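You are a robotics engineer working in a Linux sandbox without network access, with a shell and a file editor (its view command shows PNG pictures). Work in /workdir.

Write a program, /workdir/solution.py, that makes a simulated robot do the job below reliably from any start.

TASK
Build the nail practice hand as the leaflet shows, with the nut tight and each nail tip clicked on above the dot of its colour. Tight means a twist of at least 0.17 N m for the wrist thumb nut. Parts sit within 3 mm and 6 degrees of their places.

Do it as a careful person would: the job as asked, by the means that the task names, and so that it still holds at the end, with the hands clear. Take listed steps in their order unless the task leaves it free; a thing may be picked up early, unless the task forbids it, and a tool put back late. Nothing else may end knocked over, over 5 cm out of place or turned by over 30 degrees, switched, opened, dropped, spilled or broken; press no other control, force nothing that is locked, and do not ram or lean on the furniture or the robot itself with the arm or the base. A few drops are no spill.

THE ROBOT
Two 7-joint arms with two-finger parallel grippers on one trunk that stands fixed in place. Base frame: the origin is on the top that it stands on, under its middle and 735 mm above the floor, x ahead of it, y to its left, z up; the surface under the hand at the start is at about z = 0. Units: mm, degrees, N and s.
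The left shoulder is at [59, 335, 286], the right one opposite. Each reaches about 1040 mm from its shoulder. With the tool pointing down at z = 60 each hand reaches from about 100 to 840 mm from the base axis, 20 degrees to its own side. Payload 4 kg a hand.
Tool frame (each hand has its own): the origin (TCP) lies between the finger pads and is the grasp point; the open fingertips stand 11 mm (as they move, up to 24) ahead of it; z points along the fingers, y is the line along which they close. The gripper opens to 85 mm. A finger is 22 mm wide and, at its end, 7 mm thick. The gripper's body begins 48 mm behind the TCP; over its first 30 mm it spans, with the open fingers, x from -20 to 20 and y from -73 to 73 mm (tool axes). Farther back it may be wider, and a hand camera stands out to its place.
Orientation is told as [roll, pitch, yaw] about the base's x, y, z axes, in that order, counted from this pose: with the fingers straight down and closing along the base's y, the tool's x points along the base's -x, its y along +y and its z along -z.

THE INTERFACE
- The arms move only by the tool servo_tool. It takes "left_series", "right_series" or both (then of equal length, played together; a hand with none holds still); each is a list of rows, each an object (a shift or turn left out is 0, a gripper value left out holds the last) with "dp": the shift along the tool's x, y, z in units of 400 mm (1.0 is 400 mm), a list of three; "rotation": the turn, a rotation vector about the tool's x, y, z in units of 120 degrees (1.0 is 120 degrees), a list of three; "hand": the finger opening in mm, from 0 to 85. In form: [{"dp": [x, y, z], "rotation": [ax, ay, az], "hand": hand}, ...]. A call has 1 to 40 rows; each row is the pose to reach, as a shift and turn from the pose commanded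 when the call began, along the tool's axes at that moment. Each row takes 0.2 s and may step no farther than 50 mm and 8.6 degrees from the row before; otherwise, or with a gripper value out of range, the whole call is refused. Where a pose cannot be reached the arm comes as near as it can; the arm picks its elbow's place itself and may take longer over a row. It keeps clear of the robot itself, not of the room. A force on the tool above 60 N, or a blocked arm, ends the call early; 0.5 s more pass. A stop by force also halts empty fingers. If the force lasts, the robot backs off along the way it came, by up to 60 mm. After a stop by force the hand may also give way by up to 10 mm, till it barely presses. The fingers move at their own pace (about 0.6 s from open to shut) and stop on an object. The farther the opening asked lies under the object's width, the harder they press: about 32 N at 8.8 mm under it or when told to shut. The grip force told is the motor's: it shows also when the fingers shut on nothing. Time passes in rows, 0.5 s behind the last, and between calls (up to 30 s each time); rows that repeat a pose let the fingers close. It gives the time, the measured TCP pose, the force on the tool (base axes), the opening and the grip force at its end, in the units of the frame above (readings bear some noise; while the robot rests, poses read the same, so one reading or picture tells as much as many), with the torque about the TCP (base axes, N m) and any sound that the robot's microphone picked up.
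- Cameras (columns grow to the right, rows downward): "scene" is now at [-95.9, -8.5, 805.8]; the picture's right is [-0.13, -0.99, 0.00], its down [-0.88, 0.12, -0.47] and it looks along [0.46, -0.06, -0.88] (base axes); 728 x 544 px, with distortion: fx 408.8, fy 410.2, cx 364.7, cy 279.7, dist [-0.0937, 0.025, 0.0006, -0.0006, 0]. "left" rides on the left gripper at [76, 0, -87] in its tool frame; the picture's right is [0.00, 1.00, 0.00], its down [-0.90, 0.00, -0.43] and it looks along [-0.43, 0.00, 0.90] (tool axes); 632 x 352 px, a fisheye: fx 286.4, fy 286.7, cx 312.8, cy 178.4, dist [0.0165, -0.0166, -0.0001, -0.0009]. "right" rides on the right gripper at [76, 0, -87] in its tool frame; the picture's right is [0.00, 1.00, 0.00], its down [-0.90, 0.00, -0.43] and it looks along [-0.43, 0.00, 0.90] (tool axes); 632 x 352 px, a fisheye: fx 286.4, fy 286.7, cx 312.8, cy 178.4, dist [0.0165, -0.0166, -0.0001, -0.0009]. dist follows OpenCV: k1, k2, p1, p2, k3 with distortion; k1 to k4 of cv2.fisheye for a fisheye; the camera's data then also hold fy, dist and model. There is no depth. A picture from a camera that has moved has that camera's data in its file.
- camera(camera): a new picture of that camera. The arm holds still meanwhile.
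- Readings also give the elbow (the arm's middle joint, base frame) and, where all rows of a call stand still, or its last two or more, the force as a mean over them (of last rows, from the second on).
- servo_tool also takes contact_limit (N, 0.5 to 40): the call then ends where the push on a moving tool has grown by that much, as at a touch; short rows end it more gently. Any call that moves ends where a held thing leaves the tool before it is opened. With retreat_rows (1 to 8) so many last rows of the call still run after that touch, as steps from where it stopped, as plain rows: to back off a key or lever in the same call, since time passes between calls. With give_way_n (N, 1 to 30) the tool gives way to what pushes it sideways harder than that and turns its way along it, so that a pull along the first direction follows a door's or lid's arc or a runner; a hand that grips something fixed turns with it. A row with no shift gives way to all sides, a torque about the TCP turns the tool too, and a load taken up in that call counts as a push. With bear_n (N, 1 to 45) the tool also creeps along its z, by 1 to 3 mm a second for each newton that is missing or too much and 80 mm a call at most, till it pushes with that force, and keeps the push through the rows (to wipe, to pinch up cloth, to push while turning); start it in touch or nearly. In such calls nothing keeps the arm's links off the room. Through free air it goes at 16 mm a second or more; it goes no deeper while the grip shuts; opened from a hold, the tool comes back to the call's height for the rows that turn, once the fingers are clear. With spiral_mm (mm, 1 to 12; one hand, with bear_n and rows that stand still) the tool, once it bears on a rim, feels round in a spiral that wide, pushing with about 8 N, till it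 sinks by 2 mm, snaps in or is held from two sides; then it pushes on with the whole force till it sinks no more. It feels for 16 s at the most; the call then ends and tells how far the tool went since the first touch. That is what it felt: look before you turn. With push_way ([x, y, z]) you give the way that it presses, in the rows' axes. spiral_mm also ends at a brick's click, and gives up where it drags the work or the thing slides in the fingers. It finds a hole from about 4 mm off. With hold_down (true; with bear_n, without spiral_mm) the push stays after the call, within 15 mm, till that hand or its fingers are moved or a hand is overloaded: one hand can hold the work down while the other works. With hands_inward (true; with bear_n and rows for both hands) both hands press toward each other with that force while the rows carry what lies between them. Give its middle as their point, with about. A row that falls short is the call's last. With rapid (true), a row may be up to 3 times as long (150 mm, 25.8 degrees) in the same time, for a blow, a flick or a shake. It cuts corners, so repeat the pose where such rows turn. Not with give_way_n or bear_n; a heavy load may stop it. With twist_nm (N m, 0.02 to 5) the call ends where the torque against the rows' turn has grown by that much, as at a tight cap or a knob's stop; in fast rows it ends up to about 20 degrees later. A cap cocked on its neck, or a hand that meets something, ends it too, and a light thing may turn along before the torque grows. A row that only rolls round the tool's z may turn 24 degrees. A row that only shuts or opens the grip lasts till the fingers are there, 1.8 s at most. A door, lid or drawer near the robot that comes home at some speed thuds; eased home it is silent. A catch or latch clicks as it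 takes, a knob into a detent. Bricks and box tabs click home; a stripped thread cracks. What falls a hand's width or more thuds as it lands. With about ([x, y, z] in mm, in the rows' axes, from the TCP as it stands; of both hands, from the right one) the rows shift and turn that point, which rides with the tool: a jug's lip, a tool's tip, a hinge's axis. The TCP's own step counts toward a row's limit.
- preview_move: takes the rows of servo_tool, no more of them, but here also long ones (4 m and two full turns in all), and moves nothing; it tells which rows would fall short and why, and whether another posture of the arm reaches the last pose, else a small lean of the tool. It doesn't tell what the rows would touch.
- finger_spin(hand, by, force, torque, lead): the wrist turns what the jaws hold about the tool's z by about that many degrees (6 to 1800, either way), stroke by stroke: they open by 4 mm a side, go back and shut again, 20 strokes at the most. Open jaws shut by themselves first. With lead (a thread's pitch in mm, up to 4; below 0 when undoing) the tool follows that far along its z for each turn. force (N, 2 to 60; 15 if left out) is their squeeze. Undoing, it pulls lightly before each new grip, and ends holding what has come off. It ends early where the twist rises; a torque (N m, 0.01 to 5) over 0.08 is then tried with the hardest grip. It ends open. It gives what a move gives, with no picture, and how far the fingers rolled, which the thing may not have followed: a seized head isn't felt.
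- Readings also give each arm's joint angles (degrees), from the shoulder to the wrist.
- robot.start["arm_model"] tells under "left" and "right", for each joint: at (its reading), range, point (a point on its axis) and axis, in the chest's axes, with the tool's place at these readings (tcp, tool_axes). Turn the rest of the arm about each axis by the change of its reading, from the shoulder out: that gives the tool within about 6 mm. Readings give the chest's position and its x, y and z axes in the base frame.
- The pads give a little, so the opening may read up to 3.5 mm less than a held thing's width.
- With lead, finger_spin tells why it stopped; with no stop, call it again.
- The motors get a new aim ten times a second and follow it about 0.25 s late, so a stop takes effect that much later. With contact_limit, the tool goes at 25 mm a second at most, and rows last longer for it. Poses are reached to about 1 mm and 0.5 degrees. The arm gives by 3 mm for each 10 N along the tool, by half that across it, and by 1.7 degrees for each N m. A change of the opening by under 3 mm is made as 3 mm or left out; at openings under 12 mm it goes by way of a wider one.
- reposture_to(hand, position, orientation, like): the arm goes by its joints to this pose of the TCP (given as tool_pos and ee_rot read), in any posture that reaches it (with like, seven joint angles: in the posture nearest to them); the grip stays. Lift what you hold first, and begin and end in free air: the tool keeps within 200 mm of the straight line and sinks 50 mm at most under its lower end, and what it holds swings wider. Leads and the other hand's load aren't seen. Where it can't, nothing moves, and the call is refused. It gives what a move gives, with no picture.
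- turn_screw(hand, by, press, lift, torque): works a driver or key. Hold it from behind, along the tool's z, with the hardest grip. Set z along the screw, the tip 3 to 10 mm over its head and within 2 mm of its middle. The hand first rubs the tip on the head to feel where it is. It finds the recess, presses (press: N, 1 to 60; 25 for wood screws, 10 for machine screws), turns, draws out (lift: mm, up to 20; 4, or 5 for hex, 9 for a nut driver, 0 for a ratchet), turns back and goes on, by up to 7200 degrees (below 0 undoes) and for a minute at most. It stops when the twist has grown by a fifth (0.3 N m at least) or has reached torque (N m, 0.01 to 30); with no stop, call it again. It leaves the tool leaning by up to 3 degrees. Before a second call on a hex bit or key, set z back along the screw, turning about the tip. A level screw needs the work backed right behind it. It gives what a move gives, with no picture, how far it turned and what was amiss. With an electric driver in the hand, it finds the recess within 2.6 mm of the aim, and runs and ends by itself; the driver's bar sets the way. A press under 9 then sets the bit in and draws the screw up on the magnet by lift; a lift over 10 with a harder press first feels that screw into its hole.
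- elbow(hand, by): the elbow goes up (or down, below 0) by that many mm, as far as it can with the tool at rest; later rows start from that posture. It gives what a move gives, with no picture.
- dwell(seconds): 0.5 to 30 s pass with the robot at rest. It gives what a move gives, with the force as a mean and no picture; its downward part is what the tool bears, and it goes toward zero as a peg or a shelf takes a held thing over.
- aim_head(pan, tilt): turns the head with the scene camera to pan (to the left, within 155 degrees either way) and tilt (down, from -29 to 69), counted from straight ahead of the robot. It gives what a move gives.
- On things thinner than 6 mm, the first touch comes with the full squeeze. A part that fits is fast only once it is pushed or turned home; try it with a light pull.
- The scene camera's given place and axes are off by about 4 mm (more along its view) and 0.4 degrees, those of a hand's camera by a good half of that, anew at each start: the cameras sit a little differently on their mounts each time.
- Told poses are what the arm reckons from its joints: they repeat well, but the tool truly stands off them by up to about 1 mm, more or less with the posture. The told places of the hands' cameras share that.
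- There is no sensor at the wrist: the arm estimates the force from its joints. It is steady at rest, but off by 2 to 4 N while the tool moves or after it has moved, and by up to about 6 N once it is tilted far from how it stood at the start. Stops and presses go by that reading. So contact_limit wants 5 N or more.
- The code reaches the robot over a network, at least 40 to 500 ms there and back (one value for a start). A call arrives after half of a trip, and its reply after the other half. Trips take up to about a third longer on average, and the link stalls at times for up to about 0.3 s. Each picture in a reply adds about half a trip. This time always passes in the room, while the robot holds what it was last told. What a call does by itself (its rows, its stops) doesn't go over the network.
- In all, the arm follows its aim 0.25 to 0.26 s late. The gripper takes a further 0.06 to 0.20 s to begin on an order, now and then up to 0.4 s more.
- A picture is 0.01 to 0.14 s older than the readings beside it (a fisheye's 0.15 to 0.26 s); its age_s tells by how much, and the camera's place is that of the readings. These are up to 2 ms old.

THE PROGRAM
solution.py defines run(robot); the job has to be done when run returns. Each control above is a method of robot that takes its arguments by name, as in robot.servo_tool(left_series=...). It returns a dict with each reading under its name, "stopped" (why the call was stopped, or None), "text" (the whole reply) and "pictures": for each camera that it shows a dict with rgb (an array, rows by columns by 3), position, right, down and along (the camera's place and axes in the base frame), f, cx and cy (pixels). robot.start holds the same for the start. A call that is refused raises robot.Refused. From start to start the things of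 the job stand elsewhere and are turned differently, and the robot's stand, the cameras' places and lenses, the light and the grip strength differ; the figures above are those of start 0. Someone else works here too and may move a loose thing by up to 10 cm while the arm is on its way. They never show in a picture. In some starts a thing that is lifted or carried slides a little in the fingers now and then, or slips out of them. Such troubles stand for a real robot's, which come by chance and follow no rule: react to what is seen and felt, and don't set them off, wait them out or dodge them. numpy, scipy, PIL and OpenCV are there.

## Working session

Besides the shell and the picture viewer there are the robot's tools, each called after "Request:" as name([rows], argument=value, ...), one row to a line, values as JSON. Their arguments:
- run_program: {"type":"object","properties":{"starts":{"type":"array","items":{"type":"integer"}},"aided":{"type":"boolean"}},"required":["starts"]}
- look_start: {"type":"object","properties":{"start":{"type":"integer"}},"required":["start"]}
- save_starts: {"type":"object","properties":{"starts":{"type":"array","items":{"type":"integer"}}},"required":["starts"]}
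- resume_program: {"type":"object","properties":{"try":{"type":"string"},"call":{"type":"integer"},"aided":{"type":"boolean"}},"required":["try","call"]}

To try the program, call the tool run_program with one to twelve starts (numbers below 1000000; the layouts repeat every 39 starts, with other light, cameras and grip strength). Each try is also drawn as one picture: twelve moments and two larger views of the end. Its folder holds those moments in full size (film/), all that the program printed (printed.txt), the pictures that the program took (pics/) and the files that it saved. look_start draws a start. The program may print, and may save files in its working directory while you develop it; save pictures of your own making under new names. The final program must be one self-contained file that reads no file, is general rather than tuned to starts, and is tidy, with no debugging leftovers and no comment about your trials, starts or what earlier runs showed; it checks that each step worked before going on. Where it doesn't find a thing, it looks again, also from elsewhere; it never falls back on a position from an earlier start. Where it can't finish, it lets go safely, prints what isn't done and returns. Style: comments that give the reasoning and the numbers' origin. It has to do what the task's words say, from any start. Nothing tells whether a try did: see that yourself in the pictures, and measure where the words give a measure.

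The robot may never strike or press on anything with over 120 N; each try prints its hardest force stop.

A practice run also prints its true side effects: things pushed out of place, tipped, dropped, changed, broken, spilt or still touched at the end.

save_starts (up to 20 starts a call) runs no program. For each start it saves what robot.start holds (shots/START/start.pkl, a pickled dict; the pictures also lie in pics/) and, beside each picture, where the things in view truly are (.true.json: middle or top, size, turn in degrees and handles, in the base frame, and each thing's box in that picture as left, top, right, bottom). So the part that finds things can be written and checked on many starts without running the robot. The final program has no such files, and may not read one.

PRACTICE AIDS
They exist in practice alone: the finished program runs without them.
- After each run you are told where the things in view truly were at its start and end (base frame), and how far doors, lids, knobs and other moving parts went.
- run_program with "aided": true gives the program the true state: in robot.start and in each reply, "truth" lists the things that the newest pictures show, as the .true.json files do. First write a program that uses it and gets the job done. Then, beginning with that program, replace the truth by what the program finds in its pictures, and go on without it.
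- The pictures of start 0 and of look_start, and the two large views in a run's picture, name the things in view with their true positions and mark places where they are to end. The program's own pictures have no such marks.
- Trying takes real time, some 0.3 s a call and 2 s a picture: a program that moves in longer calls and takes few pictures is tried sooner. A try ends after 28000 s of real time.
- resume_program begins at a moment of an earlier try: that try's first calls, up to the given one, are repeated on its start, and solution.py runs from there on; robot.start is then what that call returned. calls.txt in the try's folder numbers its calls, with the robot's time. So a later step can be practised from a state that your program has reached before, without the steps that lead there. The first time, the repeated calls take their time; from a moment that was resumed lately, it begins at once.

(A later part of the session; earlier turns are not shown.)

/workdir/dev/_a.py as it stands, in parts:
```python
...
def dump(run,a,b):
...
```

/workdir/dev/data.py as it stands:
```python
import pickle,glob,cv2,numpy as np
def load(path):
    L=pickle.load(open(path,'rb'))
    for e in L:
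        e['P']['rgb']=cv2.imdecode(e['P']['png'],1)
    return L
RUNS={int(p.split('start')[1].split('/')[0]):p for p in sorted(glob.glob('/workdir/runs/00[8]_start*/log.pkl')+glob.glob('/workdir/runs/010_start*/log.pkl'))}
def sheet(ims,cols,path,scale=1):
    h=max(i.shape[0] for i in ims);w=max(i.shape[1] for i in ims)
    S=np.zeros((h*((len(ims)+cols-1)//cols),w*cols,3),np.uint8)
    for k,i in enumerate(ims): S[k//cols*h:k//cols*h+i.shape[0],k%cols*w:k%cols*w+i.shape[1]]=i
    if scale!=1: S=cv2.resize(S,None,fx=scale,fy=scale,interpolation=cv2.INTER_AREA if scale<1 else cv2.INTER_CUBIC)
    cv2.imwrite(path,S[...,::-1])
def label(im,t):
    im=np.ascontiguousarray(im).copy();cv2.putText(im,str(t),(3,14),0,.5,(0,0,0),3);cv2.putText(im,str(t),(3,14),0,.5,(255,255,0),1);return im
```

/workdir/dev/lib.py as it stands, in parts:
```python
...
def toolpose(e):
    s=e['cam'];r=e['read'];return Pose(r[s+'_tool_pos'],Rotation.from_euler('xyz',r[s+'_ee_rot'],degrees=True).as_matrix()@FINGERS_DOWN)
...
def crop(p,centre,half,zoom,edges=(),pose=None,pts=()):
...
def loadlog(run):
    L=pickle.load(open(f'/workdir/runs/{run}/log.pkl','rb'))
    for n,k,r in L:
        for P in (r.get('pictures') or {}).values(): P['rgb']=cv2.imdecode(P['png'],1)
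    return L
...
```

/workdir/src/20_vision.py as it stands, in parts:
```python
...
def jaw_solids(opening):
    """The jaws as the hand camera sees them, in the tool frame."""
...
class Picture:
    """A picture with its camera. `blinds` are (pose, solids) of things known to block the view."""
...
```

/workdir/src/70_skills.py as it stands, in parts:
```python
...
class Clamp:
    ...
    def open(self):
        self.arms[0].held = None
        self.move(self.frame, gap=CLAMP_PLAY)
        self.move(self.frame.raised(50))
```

```bash
cd /workdir && cat src/60_grips.py src/65_plan.py; cat dev/lib.py dev/helpers.py dev/wrap.py dev/tips.py
```

```text
# --------------------------------------------------------------------------
# Ways to hold the parts: pinched, pressed from above to slide them, or clamped between both hands
# --------------------------------------------------------------------------
@dataclass(eq=False)
class Hold:
    arm: Arm
    tool: Pose  # in the part's frame
    width: float  # between the jaws
    cost: float
    mounts: bool = True  # else it is good only for setting the part down elsewhere


@dataclass
class Pinch:
    spot: tuple  # between the jaws, in the part's frame
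    across: float  # direction in which the jaws close
    width: float
    low: float  # the jaws touch from this height over the part's underside ...
    high: float  # ... up to this one
    lean: float  # the most that the tool may lean
    cost: float = 0.0

    def tool(self, heading, lean):
        """The tool in the part's frame, with the touching piece of the pads centred on the spot."""
        tool = tool_pose((0, 0, 0), self.across + heading, lean)
        pad = tool.out([(x, 0, fingertip_reach(self.width) - z) for x in range(-11, 12, 2) for z in range(0, 30, 2)])
        rise = self.low - pad[:, 2].min()
        middle = pad[pad[:, 2] + rise <= self.high].mean(0)
        return tool.shifted((self.spot[0] - middle[0], self.spot[1] - middle[1], rise))


def waist_of(kind):
    """Where a finger is highest and has room for the jaws: between the palm and the cradle."""
    return 0.0, ring_of(kind)[1] - 0.45 * FINGER_SIZES[kind][0]


# The higher pinches clear a tray's rim. The back has none: it is wider than the jaws open,
# and they squeeze it out where it tapers.
PINCHES = {
    "palm": [Pinch((-10.4, -16.0), 0, 75.5, LEDGE + 2, BLOCK_TOP, 30)],  # the block, in front of the thumb's peg
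    "back": [],
    "nut": [Pinch((0, 0), across, 24.5, low, 14.0, 60, low - 3) for across in range(0, 180, 30) for low in (3.0, 6.5)],
    **{kind: [Pinch(waist_of(kind), 0, width, 3.0, 13.0, 40), Pinch(waist_of(kind), 0, width, 6.5, 13.0, 20, 4)]
       for kind, (_, width) in FINGER_SIZES.items()},
    **{kind: [Pinch((0, 1.0), 0, 14.3, 0.7, 5.0, 40)] for kind in TIPS},
}
# Spot on the top, opening of the jaws (wide apart they also turn the part), most lean.
PRESSES = {
    "palm": ((-8, 14, BLOCK_TOP), 56.0, 60), "back": ((0, -3, BACK_TOP), 70.0, 60), "nut": ((0, 0, 14.0), 0.0, 60),
    **{kind: ((*waist_of(kind), 16.0), 0.0, 40) for kind in FINGER_SIZES},
    **{kind: ((0, 0, 8.0), 0.0, 40) for kind in TIPS},
}
# Direction, and offset from the middle, of the lines along which the back has opposite sides within 10 degrees.
CLAMP_LINES = [(0, 0), (170, 0), (160, 0), (110, -3), (100, 0), (90, 3), (80, 6), (70, 8), (60, 12)]
CLAMP_OPENING, CLAMP_PLAY = 16.0, 7.0
# (lean toward the back, roll along its edge): with more, a jaw's corner would ride over the 12 mm edge.
CLAMP_SLANTS = [(lean, side * roll) for lean, rolls in ((0, (8, 14, 20)), (5, (14,)), (10, (8,)), (15, (4,)))
                for roll in rolls for side in (1, -1)] + [(0, 0), (10, 0), (20, 0)]
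LEANS = (0, 10, -10, 20, -20, 30, -30, 40, 50, 58)


def pinches(cell, kind):
    """The nut is spun about the tool's own axis, and a tip pushed straight home: a leaning hold won't mount them."""
    most = 0 if kind == "nut" else 20 if kind in TIPS else 90
    return [Hold(arm, pinch.tool(heading, lean), pinch.width, pinch.cost + abs(lean) / 5, abs(lean) <= most)
            for pinch in PINCHES[kind] for heading in (90, -90) for lean in LEANS if abs(lean) <= pinch.lean
            for arm in cell.arms]


def presses(cell, kind):
    spot, opening, most = PRESSES[kind]
    holds = []
    for heading, lean in itertools.product(range(0, 360, 15), [lean for lean in LEANS if abs(lean) <= most]):
        tool = tool_pose((0, 0, 0), heading, lean)
        jaws = tool.out(jaw_points(opening))
        touch = jaws[jaws[:, 2] < jaws[:, 2].min() + 0.1].mean(0)
        holds += [Hold(arm, tool.shifted(spot - touch), opening, abs(lean) / 5) for arm in cell.arms]
    return holds


def clamps(arm, direction, offset):
    """Holds on one edge of the back: both jaws of a hand touch it with their sides, like a V block."""
    sides, out = ConvexHull(HAND_OUTLINE).equations, toward(direction)
    ahead = sides[sides[:, :2] @ out[:2] > 1e-6]
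    starts = [(0, -3, 0) + (offset + way * (CLAMP_OPENING + JAW_THICK) / 2) * toward(direction + 90) for way in (-1, 1)]
    ends = np.array([p - out * np.max((ahead[:, :2] @ p[:2] + ahead[:, 2]) / (ahead[:, :2] @ out[:2])) for p in starts])
    normal, holds = bearing(ends[1] - ends[0]) - 90, []
    for (lean, roll), camera_in in itertools.product(CLAMP_SLANTS, (True, False)):
        tool = tool_pose((0, 0, 0), normal + 180, lean) if camera_in else tool_pose((0, 0, 0), normal, -lean)
        tool = tool.nudged(np.r_[0, 0, 0, roll * toward(normal)])
        jaws = tool.out(jaw_points(CLAMP_OPENING))
        touch = tool.out((-JAW_WIDTH / 2 * (-1) ** camera_in, 0, fingertip_reach(CLAMP_OPENING)))
        shift = (ends.mean(0) - touch) * (1, 1, 0) + (1.0 - jaws[:, 2].min()) * UP
        holds.append(Hold(arm, tool.shifted(shift), CLAMP_OPENING, lean / 10 + abs(roll) / 4, camera_in))
    return holds


def jaw_gap(cell, part, tool, width, play):
    """Between other things and the jaws, from `play` wider than their hold to closed on it."""
    return cell.gap(tool.out(np.vstack([jaw_points(min(width + play, WIDE_OPEN)), jaw_points(width)])), but=part)


def usable(cell, part, pose, holds, play=6.0, margin=1.0):
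    """The holds that an arm can take or leave with the part at this pose, easiest first."""
    found = []
    for hold in holds:
        tool, opening = pose * hold.tool, min(hold.width + 2 * play, WIDE_OPEN)
        cost = hold.arm.discomfort(tool, opening)
        if np.isfinite(cost):
            cost = max(cost, hold.arm.discomfort(tool.raised(45), opening))
        if np.isfinite(cost) and jaw_gap(cell, part, tool, hold.width, play) > margin:
            found.append(replace(hold, cost=hold.cost + cost))
    return sorted(found, key=lambda hold: hold.cost)


# --------------------------------------------------------------------------
# Planning: how a part gets to its seat, and where it has to lie first if it can't go straight there
# --------------------------------------------------------------------------
CARRY_HEIGHT = STUD_TOP + 8  # of a part's underside over the rest
SPARE = 4.0  # more margin asked of a place that a part is moved to, since it won't get there exactly


@dataclass
class Move:
    how: str  # "mount", "carry" or "slide"
    part: Part
    holds: list
    goal: Pose = None


def effort(start, goal):
    """Of moving a part about, in the units of an arm's discomfort."""
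    return np.linalg.norm(goal.p - start.p) / 30 + abs(wrap(goal.yaw - start.yaw)) / 20


def cheapest(start, poses, cost_of, enough=12):
    """The best of the `enough` nearest poses that have a finite cost, or None."""
    costs = ((effort(start, pose) + cost_of(pose), pose) for pose in sorted(poses, key=lambda p: effort(start, p)))
    found = itertools.islice((pair for pair in costs if np.isfinite(pair[0])), enough)
    return min(found, key=lambda pair: pair[0], default=(np.inf, None))[1]


def carry_poses(start, seat):
    """Of the back, from where it lies to over its seat."""
    lifted, over = (pose.raised(CARRY_HEIGHT - pose.p[2]) for pose in (start, seat))
    return [lifted] + between(lifted, over, 40.0)


def clamp_pairs(cell, part, seat):
    """(lead, mate) for all the ways that both hands fit round the back on its seat. The lead's camera is over it."""
    balls, pairs = gripper_balls(CLAMP_OPENING), []
    for (direction, offset), arms in itertools.product(CLAMP_LINES, (cell.arms, cell.arms[::-1])):
        ends = clamps(arms[0], direction, offset), clamps(arms[1], direction + 180, -offset)
        ends = [[(hold, np.c_[hold.tool.out(balls[:, :3]), balls[:, 3]])
                 for hold in usable(cell, part, seat.raised(6), holds, play=0)] for holds in ends]
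        pairs += [(a, b) if a.mounts else (b, a) for (a, a_balls), (b, b_balls) in itertools.product(*ends)
                  if (a.mounts or b.mounts) and balls_gap(a_balls, b_balls) > 8]
    return pairs


def both_reach(pose, lead, mate):
    tool = pose * mate.tool
    if np.isinf(mate.arm.discomfort(tool, mate.width)):
        return False
    beside = mate.arm.bulk(tool, best_posture(mate.arm.side, tool)[2], mate.width)
    return np.isfinite(lead.arm.discomfort(pose * lead.tool, lead.width, beside=beside))


class Errand:
    """The ways to bring one loose part to its seat (a pose in the rest's frame)."""

    def __init__(self, cell, part, seat):
        self.cell, self.part, self.seat, self.outline = cell, part, cell.rest * seat, footprint(part.kind)
        self.pinches = pinches(cell, part.kind)
        self.mounting = usable(cell, part, self.seat, [hold for hold in self.pinches if hold.mounts], margin=0.3)
        self.pairs = clamp_pairs(cell, part, self.seat) if part.kind == "back" else []
        self.wrists = np.array([[wrist_of(hold.tool) for hold in pair] for pair in self.pairs])
        self.shoulders = np.array([[shoulder_of(hold.arm.side) for hold in pair] for pair in self.pairs])
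        self.pair_costs = np.array([lead.cost + mate.cost for lead, mate in self.pairs])

    def next_move(self, margin):
        """What to do next, with the jaws `margin` clear of other things; None if there is no way."""
        holds = self.direct(self.part.pose, margin)[1]
        if holds:
            return Move("mount", self.part, holds)
        return self.stopover(margin) or self.slide(margin + SPARE) or self.slide(margin + 1)

    def direct(self, pose, margin):
        """(cost, holds) for taking the part from this pose straight to its seat."""
        if self.pairs:
            return self.two_handed(pose, margin)
        holds = usable(self.cell, self.part, pose, self.mounting, margin=margin)[:1]
        return (holds[0].cost if holds else np.inf), holds

    def two_handed(self, pose, margin):
        spans = np.linalg.norm(pose.out(self.wrists) - self.shoulders, axis=-1).max(1)
        costs = np.where(spans < FARTHEST - 2 * margin, self.pair_costs + np.maximum(spans - 680, 0) / 6, np.inf)
        fits = functools.cache(lambda hold: usable(self.cell, self.part, pose, [hold], 0, margin + 3))
        ready = (k for k in np.argsort(costs)[:np.isfinite(costs).sum()] if all(map(fits, self.pairs[k])))
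        for k in itertools.islice(ready, 40):
            if all(both_reach(step, *self.pairs[k]) for step in [pose, self.seat] + carry_poses(pose, self.seat)):
                return costs[k], list(self.pairs[k])
        return np.inf, []

    def room(self, pose):
        return self.cell.gap(pose.out(self.outline), but=self.part)

    def stopover(self, margin, away_from=None):
        """Set the part down in a tray so that it can go straight on from there."""
        cell, part = self.cell, self.part
        holds = usable(cell, part, part.pose, self.pinches, margin=margin)[:8]

        def holds_at(pose):
            return usable(cell, part, pose, holds, play=12, margin=margin + SPARE)

        def cost_of(pose):
            found = self.room(pose) > 6 and holds_at(pose)
            return found[0].cost + self.direct(pose, margin + SPARE)[0] if found else np.inf

        spots = [tray.pose * flat(x, y, TRAY_FLOOR, yaw) for tray in cell.trays
                 for x in range(-90, 91, 30) for y in range(-75, 76, 30) for yaw in range(0, 360, 30)]
        spots = [spot for spot in spots if away_from is None or np.linalg.norm(spot.p - away_from) > 280]
        goal = holds and cheapest(part.pose, spots, cost_of, enough=40)
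        return Move("carry", part, holds_at(goal)[:1], goal) if goal else None

    def slide(self, margin):
        """Slide the part in a straight line toward the nearest pose that it can be taken from."""
        cell, part, start, large = self.cell, self.part, self.part.pose, self.part.kind in LARGE
        least = min(self.room(start) - 0.5, 3.0)

        def cost_of(pose):
            if cell.ground(pose.p) != cell.ground(start.p) or self.room(pose) < 3:
                return np.inf
            if large:
                cost = self.direct(pose, margin)[0]
            else:  # a stopover can follow
                cost = min((hold.cost for hold in usable(cell, part, pose, self.pinches, 10, margin)), default=np.inf)
            free = np.isfinite(cost) and all(self.room(step) > least for step in between(start, pose, 8.0, 6.0))
            return cost if free else np.inf

        shifts, turns = (range(-208, 209, 13), range(-150, 151, 15)) if large else (range(-60, 61, 6), [0])
        goal = cheapest(start, [start.nudged(np.array([x, y, 0, 0, 0, turn]))
                                for x in shifts for y in shifts for turn in turns if x or y or turn], cost_of)
        if goal is None:
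            return None
        # No one press may reach all the way; then take the one that gets farthest.
        holds, move = usable(cell, part, start, presses(cell, part.kind), play=0, margin=0.5), None
        steps = between(start, goal, 10.0, 5.0)
        for step in steps:
            holds = [replace(hold, cost=hold.cost + cost / len(steps)) for hold in holds
                     if np.isfinite(cost := hold.arm.discomfort(step * hold.tool, hold.width))]
            if holds:
                move = Move("slide", part, [min(holds, key=lambda hold: hold.cost)], step)
        return move
import sys,glob;sys.path.insert(0,'/workdir/dev')
for _f in sorted(glob.glob('/workdir/src/[0-8]*.py')): exec(compile(open(_f).read(),_f,'exec'))
from data import *
import pickle,os
def tpose(t): return flat(t['centre'][0],t['centre'][1],t['foot_top_z'][0],t['yaw'])
def toolpose(e):
    s=e['cam'];r=e['read'];return Pose(r[s+'_tool_pos'],Rotation.from_euler('xyz',r[s+'_ee_rot'],degrees=True).as_matrix()@FINGERS_DOWN)
MOUNT=pickle.load(open('/workdir/tmp/mount.pkl','rb')) if os.path.exists('/workdir/tmp/mount.pkl') else {}
def pic(e,s=None):
    b=[] if e['cam']=='scene' else [(toolpose(e),jaw_solids(e['read'][e['cam']+'_opening']))]
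    return Picture(e['P'],MOUNT.get((s,e['cam']),np.zeros(6)),b)
def crop(p,centre,half,zoom,edges=(),pose=None,pts=()):
    c=p.pixels(np.asarray(centre,float));h=half/p.scale_at(np.asarray(centre,float));z=zoom/(2*h)
    M=np.array([[z,0,zoom/2-z*c[0]],[0,z,zoom/2-z*c[1]]]);im=cv2.warpAffine(p.rgb,M,(zoom,zoom),flags=cv2.INTER_CUBIC).clip(0,255).astype(np.uint8)
    def dot(uv,col):
        for q in (uv*z+M[:,2]).reshape(-1,2): cv2.circle(im,tuple(int(v) for v in q*16),16,col,-1,cv2.LINE_AA,4)
    for e in edges:
        if e.picture is p:
            dot(p.pixels(pose.out(e.points)),(0,0,255));dot(e.found[e.weights>.3],(0,200,0))
    for q in pts: dot(p.pixels(q),(255,0,255))
    return im
def loadlog(run):
    L=pickle.load(open(f'/workdir/runs/{run}/log.pkl','rb'))
    for n,k,r in L:
        for P in (r.get('pictures') or {}).values(): P['rgb']=cv2.imdecode(P['png'],1)
    return L
def logpics(L,mounts=None):
    out=[];read=L[0][2]
    for i,(n,k,r) in enumerate(L):
        if 'left_tool_pos' in r: read=r
        if n=='camera' and 'pictures' in r:
            cam=k['camera'];e={'cam':cam,'read':read,'P':r['pictures'][cam]}
            b=[] if cam=='scene' else [(toolpose(e),jaw_solids(read[cam+'_opening']))]
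            out.append((i,cam,Picture(e['P'],(mounts or {}).get(cam,np.zeros(6)),b),r.get('truth'),read))
    return out
def show(p): return f'{p.p.round(1)} yaw {p.yaw:.1f} tilt {p.tilt:.1f}'
def tru(kind,near):
    c=[t for t in REC.truth or [] if KIND.get(t['name'],t['name'])==kind]
    if not c: return ''
    t=min(c,key=lambda t:np.linalg.norm(np.array(t['centre'])-near));return f"T{[int(v) for v in t['centre'][:2]]} z{t['foot_top_z'][0]:.0f} yaw {t['yaw']:.0f} tilt {t['tilt']}"


# ---- dev wrapper: records every call ----
import pickle as _pk, time as _tm, traceback as _tb
KIND={'palm piece':'palm','hand back piece':'back','wrist thumb nut':'nut','practice thumb':'thumb','practice finger':'finger','practice long finger':'long finger','practice little finger':'little finger',**{c+' nail tip':c+' tip' for c in('red','pink','purple','teal','white')}}
def tpose(t): return flat(t['centre'][0],t['centre'][1],t['foot_top_z'][0],t['yaw'])
class _Rec:
    def __init__(s,robot):
        s.r=robot;s.start=robot.start;s.Refused=robot.Refused;s.log=[];s.truth=robot.start.get('truth');s.keep('start',{},robot.start)
    def keep(s,name,kw,r):
        r=dict(r)
        if r.get('pictures'): r['pictures']={c:{**{k:v for k,v in P.items() if k!='rgb'},'png':cv2.imencode('.png',P['rgb'])[1]} for c,P in r['pictures'].items()}
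        if r.get('truth'): s.truth=r['truth']
        s.log.append((name,kw,r))
    def __getattr__(s,name):
        def f(**kw):
            try: r=getattr(s.r,name)(**kw)
            except s.Refused as e:
                s.log.append((name,kw,{'refused':str(e)}));print('REFUSED',name,e);raise
            s.keep(name,kw,r)
            extra=[l for l in r['text'].split('\n') if not l.startswith(('t:','left_','right_','chest','head pan','truth','left joints allow','right joints allow')) and 'stops so far' not in l]
            if extra and name!='camera': print(f'  [{len(s.log)-1}]',name,' / '.join(extra)[:400])
            return r
        return f
_run=run
def run(robot):
    global REC
    REC=rec=_Rec(robot);t0=_tm.time();np.set_printoptions(precision=1,suppress=True,linewidth=160)
    try: _run(rec)
    except Exception: print(_tb.format_exc())
    finally:
        print('calls',len(rec.log),'real',round(_tm.time()-t0),'cpu',round(_tm.process_time()),'t',[r['t'] for _,_,r in rec.log if 't' in r][-1]);_pk.dump(rec.log,open('log.pkl','wb'))
import re,sys,glob
for f in sorted(glob.glob(f'/workdir/runs/{sys.argv[1]}*/printed.txt')):
    out=[];cur=None
    for l in open(f):
        if l.startswith('-- mount') and ' tip ' in l: cur=[l.split()[2][:2]];out.append(cur)
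        elif l.startswith('--'): cur=None
        elif cur is not None:
            if l.startswith('  touch'): cur.append('t'+re.findall(r'-?\d+\.\d*',l)[2])
            elif l.startswith('  push'):
                v=re.findall(r'-?\d+\.\d*',l)
                if cur[-1][0]=='p': cur.pop()
                cur.append('p%.0f'%float(v[5]))
            elif 'snap' in l: cur.append('!')
            elif l.startswith('  sits'): cur.append('/')
    print(f.split('/')[-2][4:],' | '.join(re.sub(r'p\d+ ! ','!',' '.join(c)) for c in out if len(c)>1))
```

```bash
cd /workdir && python3 dev/tips.py 020 | cut -c1-260; ls runs | tail -15
```

```text
start0 re t0.3 ! p7 / | wh t1.5 p24 t5.2 t2.3 p21 / / / / / / / / / / / / | pi t1.5 ! p10 / | pu t1.4 ! p12 / | te t0.4 p20 t1.6 t0.3 !p20 /
start1 re t0.5 ! p14 / | wh t0.8 p22 t1.7 t1.5 t1.4 t-0.7 !p18 / | pi t0.5 p22 !
start14 re t0.7 ! p15 / | wh t2.3 t4.9 ! t1.8 / | pi t0.5 !p14 / | pu t0.1 ! p17 / | te t1.3 ! p7 /
start16 re t-0.2 ! p12 / | wh t1.4 p21 t4.3 t2.6 p22 / / !p14 | pi t0.8 ! p12 / | pu t0.6 ! p12 / | te t1.1 ! p12 /
start17 re t0.5 !p16 / | wh t2.5 t3.6 t1.3 p21 / / !p10 | pi t0.2 !p20 / | pu t0.1 !p19 / | te t0.6 !p18 /
start2 re t-0.2 !p12 / | wh t1.3 p21 / / / | wh t4.5 t5. t4.6 t5. t4.8 t4.7 t4.6 t4.7 t4.8 t4.9 t4.7 / / / / p46 / / / / | pi t0.6 !p14 / | pu t0.4 ! p10 / | te t0.4 p21 t2.6 t0.9 p20 / / !p15
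start25 re t1.7 !p21 / | wh t1.2 ! p8 / | pi t1.2 ! p11 / | pu t0.1 p22 t1.7 t-0.1 p21 / / !p29 | te t0.8 !p13 /
start3 re t1. p22 t2.9 t1.2 !p22 / | wh t1.4 p23 t3.9 t1.1 p21 / / p45 ! | pi t1.3 ! p8 / | pu t0.3 !p12 / | te t0.2 ! p10 /
start4 re t1. !p18 / | wh t1.6 ! p18 / | pi t0.9 !p15 / | pu t1.1 !p16 / | te t-0.2 !p20 /
start5 re t-0.4 ! p11 / | wh t0.3 p21 !
start6 re t0.8 p20 t2.4 t0.5 !p20 / | wh t1.8 ! p13 / | pi t1.1 !p20 / | pu t1.2 !p18 / | te t-0.3 !p14 /
start8 re t0.2 ! p13 / | wh t1.1 ! p9 / | pi ! t0.3 / | pu t0.3 ! p17 / | te t1.2 p21 t2.5 t0.8 !p16 /
018_start3
019_start10
019_start3
020_start0
020_start1
020_start14
020_start16
020_start17
020_start2
020_start25
020_start3
020_start4
020_start5
020_start6
020_start8
```

```bash
cd /workdir && grep -n -A32 -m1 -e '-- mount white tip' runs/020_start2/printed.txt | cut -c1-220; grep -n '== white' runs/020_start*/printed.txt
```

```text
268:-- mount white tip [('right', [151.0, -10.0])] None 506
269-  stock [('purple tip', [140.0, 172.0], 0.91)] dropped []
270-  ways 0.485 0.249
271-  located white tip [ 92.7 103.6   0.4] yaw 58.0 tilt 0.0 0.89 0.68 0.41 T[94, 103] z0 yaw 61 tilt 0
272-  colour {'white tip': 0.8}
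273-  at grip [-0.5 -0.1 -0.5 -0.1 -0.1  0. ] [ 1.8 -0.9  2. ]
274-  gripped 14.0 34.3 [ 0.2  0.2  0.  -0.  -0.   0.4] 0.69
275-  rest [540.2  29.3  -0.2] yaw -0.5 tilt 0.0 0.88 0.35 T[541, 28] z0 yaw -1 tilt 0
276-  base finger [ 1.3 -0.8  0.3 -0.  -0.   0.1] 0.87 0.37 T[569, -4] z26 yaw 20 tilt 0 [569.2  -4.1  26.1] yaw 20.5 tilt 0.0
277-  in hand [-0.2  0.1 -0. ] [-0.  -0.4  0.3] 0.77 0.51 0.53 [580.7 -37.5  69.9] yaw 21.0 tilt 0.1 T[581, -39] z70 yaw 23 tilt 0
278-  in hand [-0.9  0.1  0.7] [ 0.  -2.1  1.6] 0.87 0.52 0.45 [580.4 -36.8  70.7] yaw 22.4 tilt 1.8 T[581, -39] z70 yaw 23 tilt 0
279-  touch [ 0.8  0.9  1.3  0.1 -0.1 -0.2] [-1.7 -0.2  5.6] 0
280-  push [581.3 -34.6  63.8] [-3.1 -1.4 11.7] 0
281-  push [581.3 -34.6  63.8] [-5.6 -2.7 16.5] 0
282-  push [581.4 -34.5  63.8] [-7.7 -3.1 18.6] 0
283-  push [581.3 -34.5  63.8] [-7.5 -3.7 21.3] 0
284-  [532] servo_tool stopped in row 5 (right hand): the held thing left the tool; the commanded pose is now the measured one
285-Trying again: the white tip has slipped out of the jaws.
286-survey 0.92 {'rest': ('[542.3  22.1   0.2] yaw -0.7 tilt 0.0', np.float64(0.82)), 'green tray': ('[837.  -42.3   0.1] yaw 0.0 tilt 0.0', np.float64(0.96)), 'grey tray': ('[265.8 -38.5   0. ] yaw 0.1 tilt 0.0', np.flo
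287-  rest [542.   29.2  -0.2] yaw -0.8 tilt 0.0 0.93 0.55 T[541, 28] z0 yaw -1 tilt 0
288-  rest [542.2  29.1   0.4] yaw -0.9 tilt 0.0 0.93 0.75 T[541, 28] z0 yaw -1 tilt 0
289-  sits white tip [-0.4  1.8  0.5 -0.   0.   0.4] 0.52 1.00 T[603, -131] z0 yaw -27 tilt 180 wanted [582.  -37.5  36.9] yaw 20.0 tilt 0.0
290-  rest [542.2  28.9   0.2] yaw -0.9 tilt 0.0 0.89 0.51 T[541, 28] z0 yaw -1 tilt 0
291-  sits white tip [ 1.   1.9 -3.1  0.  -0.  -0.7] 0.39 0.99 T[603, -131] z0 yaw -27 tilt 180 wanted [582.  -37.6  36.7] yaw 20.0 tilt 0.0
292-Trying again: the white tip is not on its seat.
293-survey 0.92 {'rest': ('[542.3  22.1   0.2] yaw -0.7 tilt 0.0', np.float64(0.82)), 'green tray': ('[836.8 -42.3   0.1] yaw 0.0 tilt 0.0', np.float64(0.95)), 'grey tray': ('[265.8 -38.4   0. ] yaw 0.1 tilt 0.0', np.flo
294-  rest [541.6  28.9  -0.3] yaw -0.8 tilt 0.0 0.94 0.54 T[541, 28] z0 yaw -1 tilt 0
295-  rest [541.9  28.9   0.4] yaw -0.9 tilt 0.0 0.93 0.76 T[541, 28] z0 yaw -1 tilt 0
296-  sits white tip [-0.1  0.1  0.1  0.   0.   1.4] 0.41 1.00 T[603, -131] z0 yaw -27 tilt 180 wanted [581.7 -37.7  37. ] yaw 20.0 tilt 0.0
297-search ['white tip'] 250 [ 600. -120.    0.] 712
298-  stock [('white tip', [604.0, -131.0], 0.86)] dropped []
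299--- mount white tip [('right', [-117.0, 0.0])] None 566
300-  stock [('white tip', [602.0, -131.0], 0.85)] dropped []
runs/020_start0/printed.txt:234:== white tip 429
runs/020_start1/printed.txt:247:== white tip 448
runs/020_start14/printed.txt:228:== white tip 402
runs/020_start16/printed.txt:205:== white tip 373
runs/020_start17/printed.txt:220:== white tip 416
runs/020_start2/printed.txt:256:== white tip 490
runs/020_start25/printed.txt:221:== white tip 418
runs/020_start3/printed.txt:215:== white tip 391
runs/020_start4/printed.txt:204:== white tip 394
runs/020_start5/printed.txt:203:== white tip 381
runs/020_start6/printed.txt:247:== white tip 464
runs/020_start8/printed.txt:232:== white tip 422
```

```bash
cd /workdir && ls; ls dev | tr '\n' ' '; grep -l spiral -r dev tmp runs/*/calls.txt 2>/dev/null | head; python3 - <<'E'
import sys;sys.path.insert(0,'dev')
from lib import *
L=loadlog('020_start2')
for i in range(520,533):
    n,k,r=L[i]
    print(i,n,{a:(len(b) if isinstance(b,list) else b) for a,b in k.items()},r.get('right_tool_pos'),r.get('right_contact_force'),r.get('right_ft_torque'),r.get('right_opening'))
print([t for t in L[525][2].get('truth',[]) or L[524][2].get('truth',[]) if 'white' in t['name']])
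E
```

```text
__pycache__
build.sh
dev
mk.sh
pics
runs
shots
solution.py
src
start0
tmp
NOTES.md _a.py _b.py avg.py ba.py ba2.py cal.py collect.py data.py dump.py ed.py geo.py helpers.py kin.py lay.py leaf.py lib.py lib0.py lib1.py m1.py m2.py m3.py m4.py m5.py restv.py sf2.py sf3.py sf4.py sf5.py sf6.py shapefit.py t_hand.py t_plan.py t_route.py t_scene.py t_tip.py th.sh tips.py tipset.py undef.py v1.py v2.py v3.py wrap.py x1.py x2.py x3.py xbase.py dev/x1.py
520 camera {'camera': 'right'} None None None None
521 servo_tool {'right_series': 5} [579.2, -35.0, 95.6] [0.1, -2.7, 1.7] [0.37, -0.04, 0.03] 14.0
522 servo_tool {'right_series': 2} [579.3, -35.3, 95.9] [0.1, -2.7, 1.6] [0.37, -0.04, 0.03] 14.0
523 camera {'camera': 'right'} None None None None
524 servo_tool {'right_series': 1} [579.3, -35.3, 95.8] [0.2, -2.6, 1.7] [0.36, -0.01, 0.03] 14.0
525 servo_tool {'right_series': 3} [580.5, -35.4, 69.6] [1.0, 0.0, 0.4] [0.08, 0.28, -0.08] 14.0
526 servo_tool {'right_series': 7} [581.2, -34.8, 63.9] [-0.7, -0.2, 6.0] [0.38, 0.25, -0.08] 14.0
527 servo_tool {'right_series': 5} [581.3, -34.6, 63.8] [-2.1, -1.4, 12.1] [0.35, 0.27, -0.08] 14.0
528 servo_tool {'right_series': 5} [581.3, -34.6, 63.8] [-4.6, -2.7, 16.9] [0.35, 0.21, -0.06] 14.0
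529 servo_tool {'right_series': 4} [581.4, -34.5, 63.8] [-6.7, -3.1, 19.0] [0.31, 0.22, -0.06] 14.0
530 servo_tool {'right_series': 3} [581.3, -34.5, 63.8] [-6.5, -3.7, 21.7] [0.31, 0.23, -0.05] 14.0
531 servo_tool {'right_series': 3} [581.3, -34.3, 73.9] [1.0, -0.3, 2.4] [0.28, 0.17, -0.03] 14.0
532 servo_tool {'right_series': 5} [609.9, -121.1, 96.0] [0.6, 0.0, 2.7] [0.03, 0.09, 0.0] 0.0
[{'name': 'white nail tip', 'centre': [583.0, -39.0, 47.0], 'size': [14.0, 24.0, 8.0], 'yaw': 23.0, 'tilt': 0, 'foot_top_z': [43.0, 51.0]}]
```

```bash
cd /workdir; grep -n -B5 -A12 spiral dev/x1.py | cut -c1-200 | head -60
```

```text
58-    print(' above: off',tool.raised(clear+3).step_to(arm.pose),arm.reading('contact_force'))
59-    st=arm.line(tool.raised(-2),contact_limit=8,step=10)
60-    print(' down:',st,tool.step_to(arm.pose),arm.reading('contact_force'),arm.reading('ft_torque'))
61-    cell.photo(arm);print('  ',tru(part.kind,target.p))
62-    if arm.pose.p[2]-tool.p[2]>2 or 'tip' in part.kind:
63:        arm.follow([arm.aim]*3,bear_n=30 if 'tip' in part.kind else 10,spiral_mm=3,push_way=list(arm.aim.R.T@-UP))
64:        print(' spiral:',tool.step_to(arm.pose),arm.reading('contact_force'))
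65-        cell.photo(arm);print('  ',tru(part.kind,target.p))
66-    if part.kind=='nut':
67-        for k in range(3):
68-            r=arm.command('finger_spin',by=1800,force=20,torque=0.25,lead=1.0)
69-            cell.photo(arm);print('  ',arm.pose.p,tru(part.kind,target.p))
70-            if 'twist' in r['text']: break
71-    arm.follow([arm.aim]*3,opening=min(hold.grip.width+7,85),pressing=True)
72-    arm.held=None;part.pose=seat;cell.built.append(part)
73-    arm.line(arm.aim.raised(45),rest=1);cell.photo(arm)
74-    print(' left at',tru(part.kind,target.p),'wanted',show(target))
75-def run(robot):
76-    cell=Cell(robot)
```

```bash
cd /workdir && cat > dev/tiperr.py <<'E'
import re,sys,glob,numpy as np,collections
np.set_printoptions(precision=1,suppress=True,linewidth=200)
num=lambda s:[float(v) for v in re.findall(r'-?\d+\.?\d*',s)]
R=collections.defaultdict(list)
for f in sorted(glob.glob(f'/workdir/runs/{sys.argv[1]}*/printed.txt')):
    cur=None
    for l in open(f):
        if l.startswith('-- mount') and ' tip ' in l: cur=dict(k=l.split()[2],h=num(l.split('[(')[1])[:2],hand=[],s=f.split('/')[-2][9:]);R[cur['k']].append(cur)
        elif l.startswith('--'): cur=None
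        elif cur is not None and 'touch' not in cur:
            if l.startswith('  located') and 'T[' in l:
                v=num(l);cur['loc']=np.array(v[:2])-v[8:10];cur['locyaw']=v[3];cur['locz']=v[2]-v[10];cur['dyaw']=(v[3]-v[11]+180)%360-180
            if l.startswith('  base') and 'T[' in l:
                v=num(l);cur['fin']=np.array(v[13:15])-v[8:10];cur['yaw']=v[16]
            if l.startswith('  rest') and 'T[' in l:
                v=num(l);cur['rest']=np.array(v[:2])-v[7:9]
            if l.startswith('  in hand') and 'T[' in l:
                v=num(l);cur['hand'].append((np.array(v[9:11])-v[14:16],v[11]-v[16],v[6],v[4]))
            if l.startswith('  touch'): cur['touch']=num(l)
for k,cs in R.items():
    rows=[]
    for c in cs:
        if 'touch' not in c or not c['hand'] or 'fin' not in c: continue
        def loc(v,yaw):
            a=np.radians(yaw);return np.array([v[0]*np.cos(a)+v[1]*np.sin(a),-v[0]*np.sin(a)+v[1]*np.cos(a)])
        y=c['yaw'];side=np.sign(np.sin(np.radians(c['h'][0]-c['locyaw'])))
        r=np.r_[side,c['h'][1],loc(c['loc'],c['locyaw']),c['dyaw'],loc(c['fin']-c['rest'],y),loc(c['hand'][0][0]-c['fin'],y),loc(c['hand'][1][0]-c['fin'],y),c['hand'][0][1],c['hand'][1][1],10*c['hand'][0][2],10*c['hand'][1][2],loc(c['touch'],y),c['touch'][2]]
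        rows.append(r)
        if k in sys.argv[2:]: print(c['s'].rjust(3),' '.join('%5.1f'%v for v in r))
    print(k,len(rows));print('   ',' '.join('%5.1f'%v for v in np.mean(rows,0)));print('   ',' '.join('%5.1f'%v for v in np.std(rows,0)))
print('     side  lean  locx  locy  dyaw  finx  finy  relx  rely slidx slidy    z1    z2    m1    m2   tx    ty    tz')
E
python3 dev/tiperr.py 020 white teal
```

```text
red 12
      0.7   1.7  -0.0   0.1   0.0  -0.2  -0.5   0.3   0.7   0.3   0.3   0.3   0.0   8.3   9.2   0.1  -0.1   0.5
      0.7   5.5   0.6   0.5   0.6   0.3   0.4   0.3   0.8   0.3   0.5   0.3   0.3   1.9   0.4   0.4   0.4   0.6
  0   1.0   0.0   0.5  -0.1   0.3  -0.0  -1.2   1.2  -0.1   0.9   1.0   1.0   1.9   6.0   8.5   0.3   0.7   1.5
  1   1.0   0.0  -0.2   0.1  -0.2  -0.1  -0.7   1.0   1.4   0.8   1.6   0.3   1.3   4.5   6.7   0.4   1.4   0.8
 14   1.0  20.0  -0.4  -0.6   0.7  -0.8  -0.3   0.2   0.3   0.5   0.9   0.5   2.0   6.2   7.5  -0.8   0.5   2.3
 16  -1.0   0.0  -0.6   0.2  -0.4  -0.6  -1.0   0.2  -0.1  -0.7  -1.3  -0.2  -1.3   5.9   5.9  -0.6  -0.1   1.4
 17   1.0   0.0   0.6  -0.5   0.1  -0.7  -0.3  -0.6   0.7  -0.4   0.9   0.3   1.4   6.3   8.2  -0.4  -0.0   2.5
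  2   1.0 -10.0  -0.2   1.4  -3.0   0.4  -1.7   0.1   1.7   0.1   2.4  -0.1   0.7   7.7   8.7   1.1   0.6   1.3
  2   1.0   0.0   1.4   0.1 178.0   0.1  -0.7   0.2  -0.8   0.2  -0.1   2.5   3.3   5.8   6.5   0.2  -0.4   4.5
 25  -1.0 -10.0  -1.6  -1.2  -0.1  -0.3   0.1   0.1  -0.7  -0.4  -2.9   0.8   2.1   6.5   5.9  -0.7  -0.1   1.2
  3   1.0   0.0   0.6  -0.8   0.7   0.6  -0.5  -0.7   1.0  -0.5   1.5   0.2   1.0   5.3   6.8   0.6   0.7   1.4
  4   1.0 -20.0   0.8   0.2  -1.2  -0.8  -1.2  -0.2   1.3   0.2   3.4   0.7   2.3   8.4   9.2  -0.4  -0.0   1.6
  5   1.0   0.0   0.4  -0.0   0.7   0.3  -0.6   0.5   0.2   0.2   1.3  -0.5   0.5   6.1   6.9  -0.7   0.1   0.3
  6   1.0   0.0   0.9  -0.4  -1.8   0.0  -1.2   0.7   1.6   0.7   2.1   1.2   1.7   6.6   8.2  -0.1   0.6   1.8
  8   1.0   0.0  -0.6   0.7   0.0   0.3  -0.2  -0.9   0.5  -0.9   1.7   1.4   0.4   4.9   5.0  -0.7   0.7   1.1
white 13
      0.7  -1.5   0.1  -0.1  13.4  -0.1  -0.7   0.1   0.5   0.1   1.0   0.6   1.3   6.2   7.2  -0.1   0.4   1.7
      0.7   8.6   0.8   0.6  47.5   0.5   0.5   0.6   0.8   0.6   1.6   0.8   1.1   1.0   1.2   0.6   0.5   1.0
pink 11
      0.6  -1.8   0.2  -0.2   0.1   0.0  -0.8  -0.1   1.1  -0.1   1.0   0.2   0.5   7.8   8.9  -0.3   0.0   0.8
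      0.8   3.9   0.5   0.7   0.8   0.3   0.5   0.5   0.9   0.4   0.8   0.6   0.5   1.6   0.6   0.6   0.5   0.4
purple 10
      0.6  -5.0   0.1  -0.5  -0.1  -0.0  -0.9   0.1   1.1   0.1   1.0   0.0  -0.1   8.6   8.9  -0.1   0.0   0.6
      0.8  10.2   0.6   0.4   0.5   0.5   0.8   0.6   1.0   0.5   0.9   0.5   0.4   1.0   0.5   0.3   0.3   0.5
  0   1.0   0.0   0.4  -0.0   0.3   1.0  -0.5  -0.0  -0.4   0.1   0.9  -0.1   0.6   6.7   6.3   0.1   0.5   0.4
 14   1.0   0.0  -0.0  -0.2  -0.7  -0.3  -1.6   0.3   0.8   0.4   0.4  -0.2  -0.8   7.3   6.8  -0.8  -0.0   1.3
 16  -1.0   0.0  -1.1   0.1   0.9   0.2  -0.8  -0.8   0.4  -0.7   0.8  -0.2  -0.5   7.9   8.4  -0.4  -0.9   1.1
 17  -1.0   0.0  -0.5   0.1   0.3  -0.3   0.3   0.4   0.2   0.4   0.2  -0.5   0.0   9.3   9.7  -0.8   0.2   0.6
  2   1.0   0.0  -0.2   0.1   0.0   0.4   0.1  -0.1   0.0  -0.1  -0.3   0.2  -0.2   9.3   9.5   0.5   0.1   0.4
 25  -1.0   0.0   0.4   0.1   0.4   0.2  -0.0  -0.3   0.6  -0.3   0.8  -0.4  -0.4   9.5   9.7  -0.2  -0.4   0.8
  3   1.0   0.0   0.1  -0.0   0.1   0.0  -0.6   0.2   0.3   0.4   0.5  -0.3  -0.2   8.1   8.4  -0.0   0.3   0.2
  4   1.0 -10.0   0.4   0.2  -1.0  -0.1  -0.7  -0.5  -0.3  -0.3  -0.5  -0.1  -0.6   8.5   9.0   0.1   0.3  -0.2
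  6   1.0   0.0  -0.7  -0.6  -0.8  -0.1   0.3   0.7   0.3   0.6  -0.1  -0.8  -1.5   8.6   9.0  -0.1   0.2  -0.3
  8   1.0   0.0   0.0   0.1   0.5   0.1  -0.3  -0.6   0.5  -0.7   0.2   0.1  -0.4   8.8   9.1  -0.4   0.1   1.2
teal 10
      0.4  -1.0  -0.1  -0.0   0.0   0.1  -0.4  -0.1   0.2  -0.0   0.3  -0.2  -0.4   8.4   8.6  -0.2   0.0   0.6
      0.9   3.0   0.5   0.2   0.6   0.4   0.6   0.5   0.4   0.4   0.4   0.3   0.5   0.9   1.1   0.4   0.4   0.5
     side  lean  locx  locy  dyaw  finx  finy  relx  rely slidx slidy    z1    z2    m1    m2   tx    ty    tz
```

```bash
cd /workdir && cat > dev/handset.py <<'E'
# collects the in-hand pictures of tips from runs
import sys;sys.path.insert(0,'/workdir/dev')
from lib import *
import re
out=[]
for f in sorted(glob.glob(f'/workdir/runs/{sys.argv[1]}*/log.pkl')):
    run=f.split('/')[-2];txt=open(f.replace('log.pkl','printed.txt')).read()
    mounts={m[0]:np.array([float(v) for v in m[1].split()])[:6] for m in re.findall(r'mount (left|right) \d \[(.*?)\]',txt)}
    L=pickle.load(open(f,'rb'))
    marks=[(m[0],m[1],int(m[2])) for m in re.findall(r"-- mount (\w+ tip) \[\('(\w+)'.*? (\d+)\n",txt)]
    for kind,side,i0 in marks:
        seq=[];read=None
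        for i in range(i0-3,min(i0+60,len(L))):
            n,k,r=L[i]
            if 'left_tool_pos' in r: read=r
            if i>=i0 and n=='camera' and k['camera']==side and read:
                seq.append(dict(i=i,P=r['pictures'][side],read={a:b for a,b in read.items() if a.startswith(side)},truth=r.get('truth'),cam=side))
                if len(seq)>3 and read[side+'_opening']>17 and seq[-2]['read'][side+'_opening']<17: break
        out.append(dict(run=run,kind=kind,side=side,mount=mounts.get(side,np.zeros(6)),seq=seq))
    del L
pickle.dump(out,open('/workdir/tmp/handset.pkl','wb'));print(len(out))
for o in out[:8]: print(o['run'],o['kind'],[(e['i'],e['read'][o['side']+'_opening'],round(e['read'][o['side']+'_tool_pos'][2])) for e in o['seq']])
E
OMP_NUM_THREADS=1 python3 dev/handset.py 020
```

```text
60
020_start0 red tip [(405, 20.4, 92), (408, 20.4, 70), (412, 14.0, 28), (417, 14.0, 95), (420, 14.0, 95), (428, 21.2, 101)]
020_start0 white tip [(448, 28.4, 80), (451, 28.4, 65), (455, 14.0, 26), (459, 14.0, 95), (462, 14.0, 95), (473, 14.0, 94), (476, 14.0, 94), (489, 21.2, 102)]
020_start0 pink tip [(1095, 28.8, 104), (1098, 28.8, 69), (1102, 14.0, 29), (1107, 14.0, 95), (1110, 14.0, 94), (1118, 21.2, 102)]
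020_start0 purple tip [(1127, 28.8, 102), (1130, 28.8, 67), (1134, 14.0, 27), (1138, 14.0, 97), (1141, 14.0, 97), (1149, 21.2, 103)]
020_start0 teal tip [(1167, 28.4, 69), (1170, 28.4, 68), (1174, 14.0, 28), (1179, 14.0, 95), (1182, 14.0, 94), (1192, 14.0, 95), (1195, 14.0, 94), (1209, 21.2, 101)]
020_start1 red tip [(423, 28.8, 74), (426, 28.8, 69), (430, 14.5, 30), (436, 14.5, 95), (439, 14.5, 95), (447, 21.2, 102)]
020_start1 white tip [(474, 28.8, 64), (477, 28.8, 65), (481, 14.5, 26), (487, 14.5, 95), (490, 14.5, 95), (499, 14.5, 128), (502, 14.5, 94), (520, 21.2, 99)]
020_start1 pink tip [(542, 28.5, 70), (545, 28.5, 69), (549, 14.5, 30), (554, 14.5, 96), (557, 14.5, 95), (568, 14.5, 96), (571, 14.5, 96), (575, 14.0, 71)]
```

```bash
cd /workdir && cat > dev/_v.py <<'E'
from lib import *
D=pickle.load(open('/workdir/tmp/handset.pkl','rb'))
def P_of(o,e):
    P=dict(e['P']);P['rgb']=cv2.imdecode(P['png'],1)
    return Picture(P,o['mount'],[(toolpose(e),jaw_solids(e['read'][e['cam']+'_opening']))])
def T_of(o,e):
    t=[t for t in e['truth'] if KINDS.get(t['name'])==o['kind']]
    return t[0] if t else None
KINDS={c+' nail tip':c+' tip' for c in('red','pink','purple','teal','white')}
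if __name__=='__main__':
  ims=[]
  for o in [o for o in D if o['kind']=='white tip'][:6]:
    row=[]
    for e in o['seq'][1:5]:
        p=P_of(o,e);t=T_of(o,e)
        c=np.array(t['centre']) if t else toolpose(e).out((0,0,20))
        row.append(crop(p,c,26,260))
    ims.append(np.vstack(row))
  cv2.imwrite('/workdir/tmp/a.png',np.hstack(ims)[...,::-1])
E
cd dev && OMP_NUM_THREADS=1 python3 _v.py
```

```text
(no output)
```

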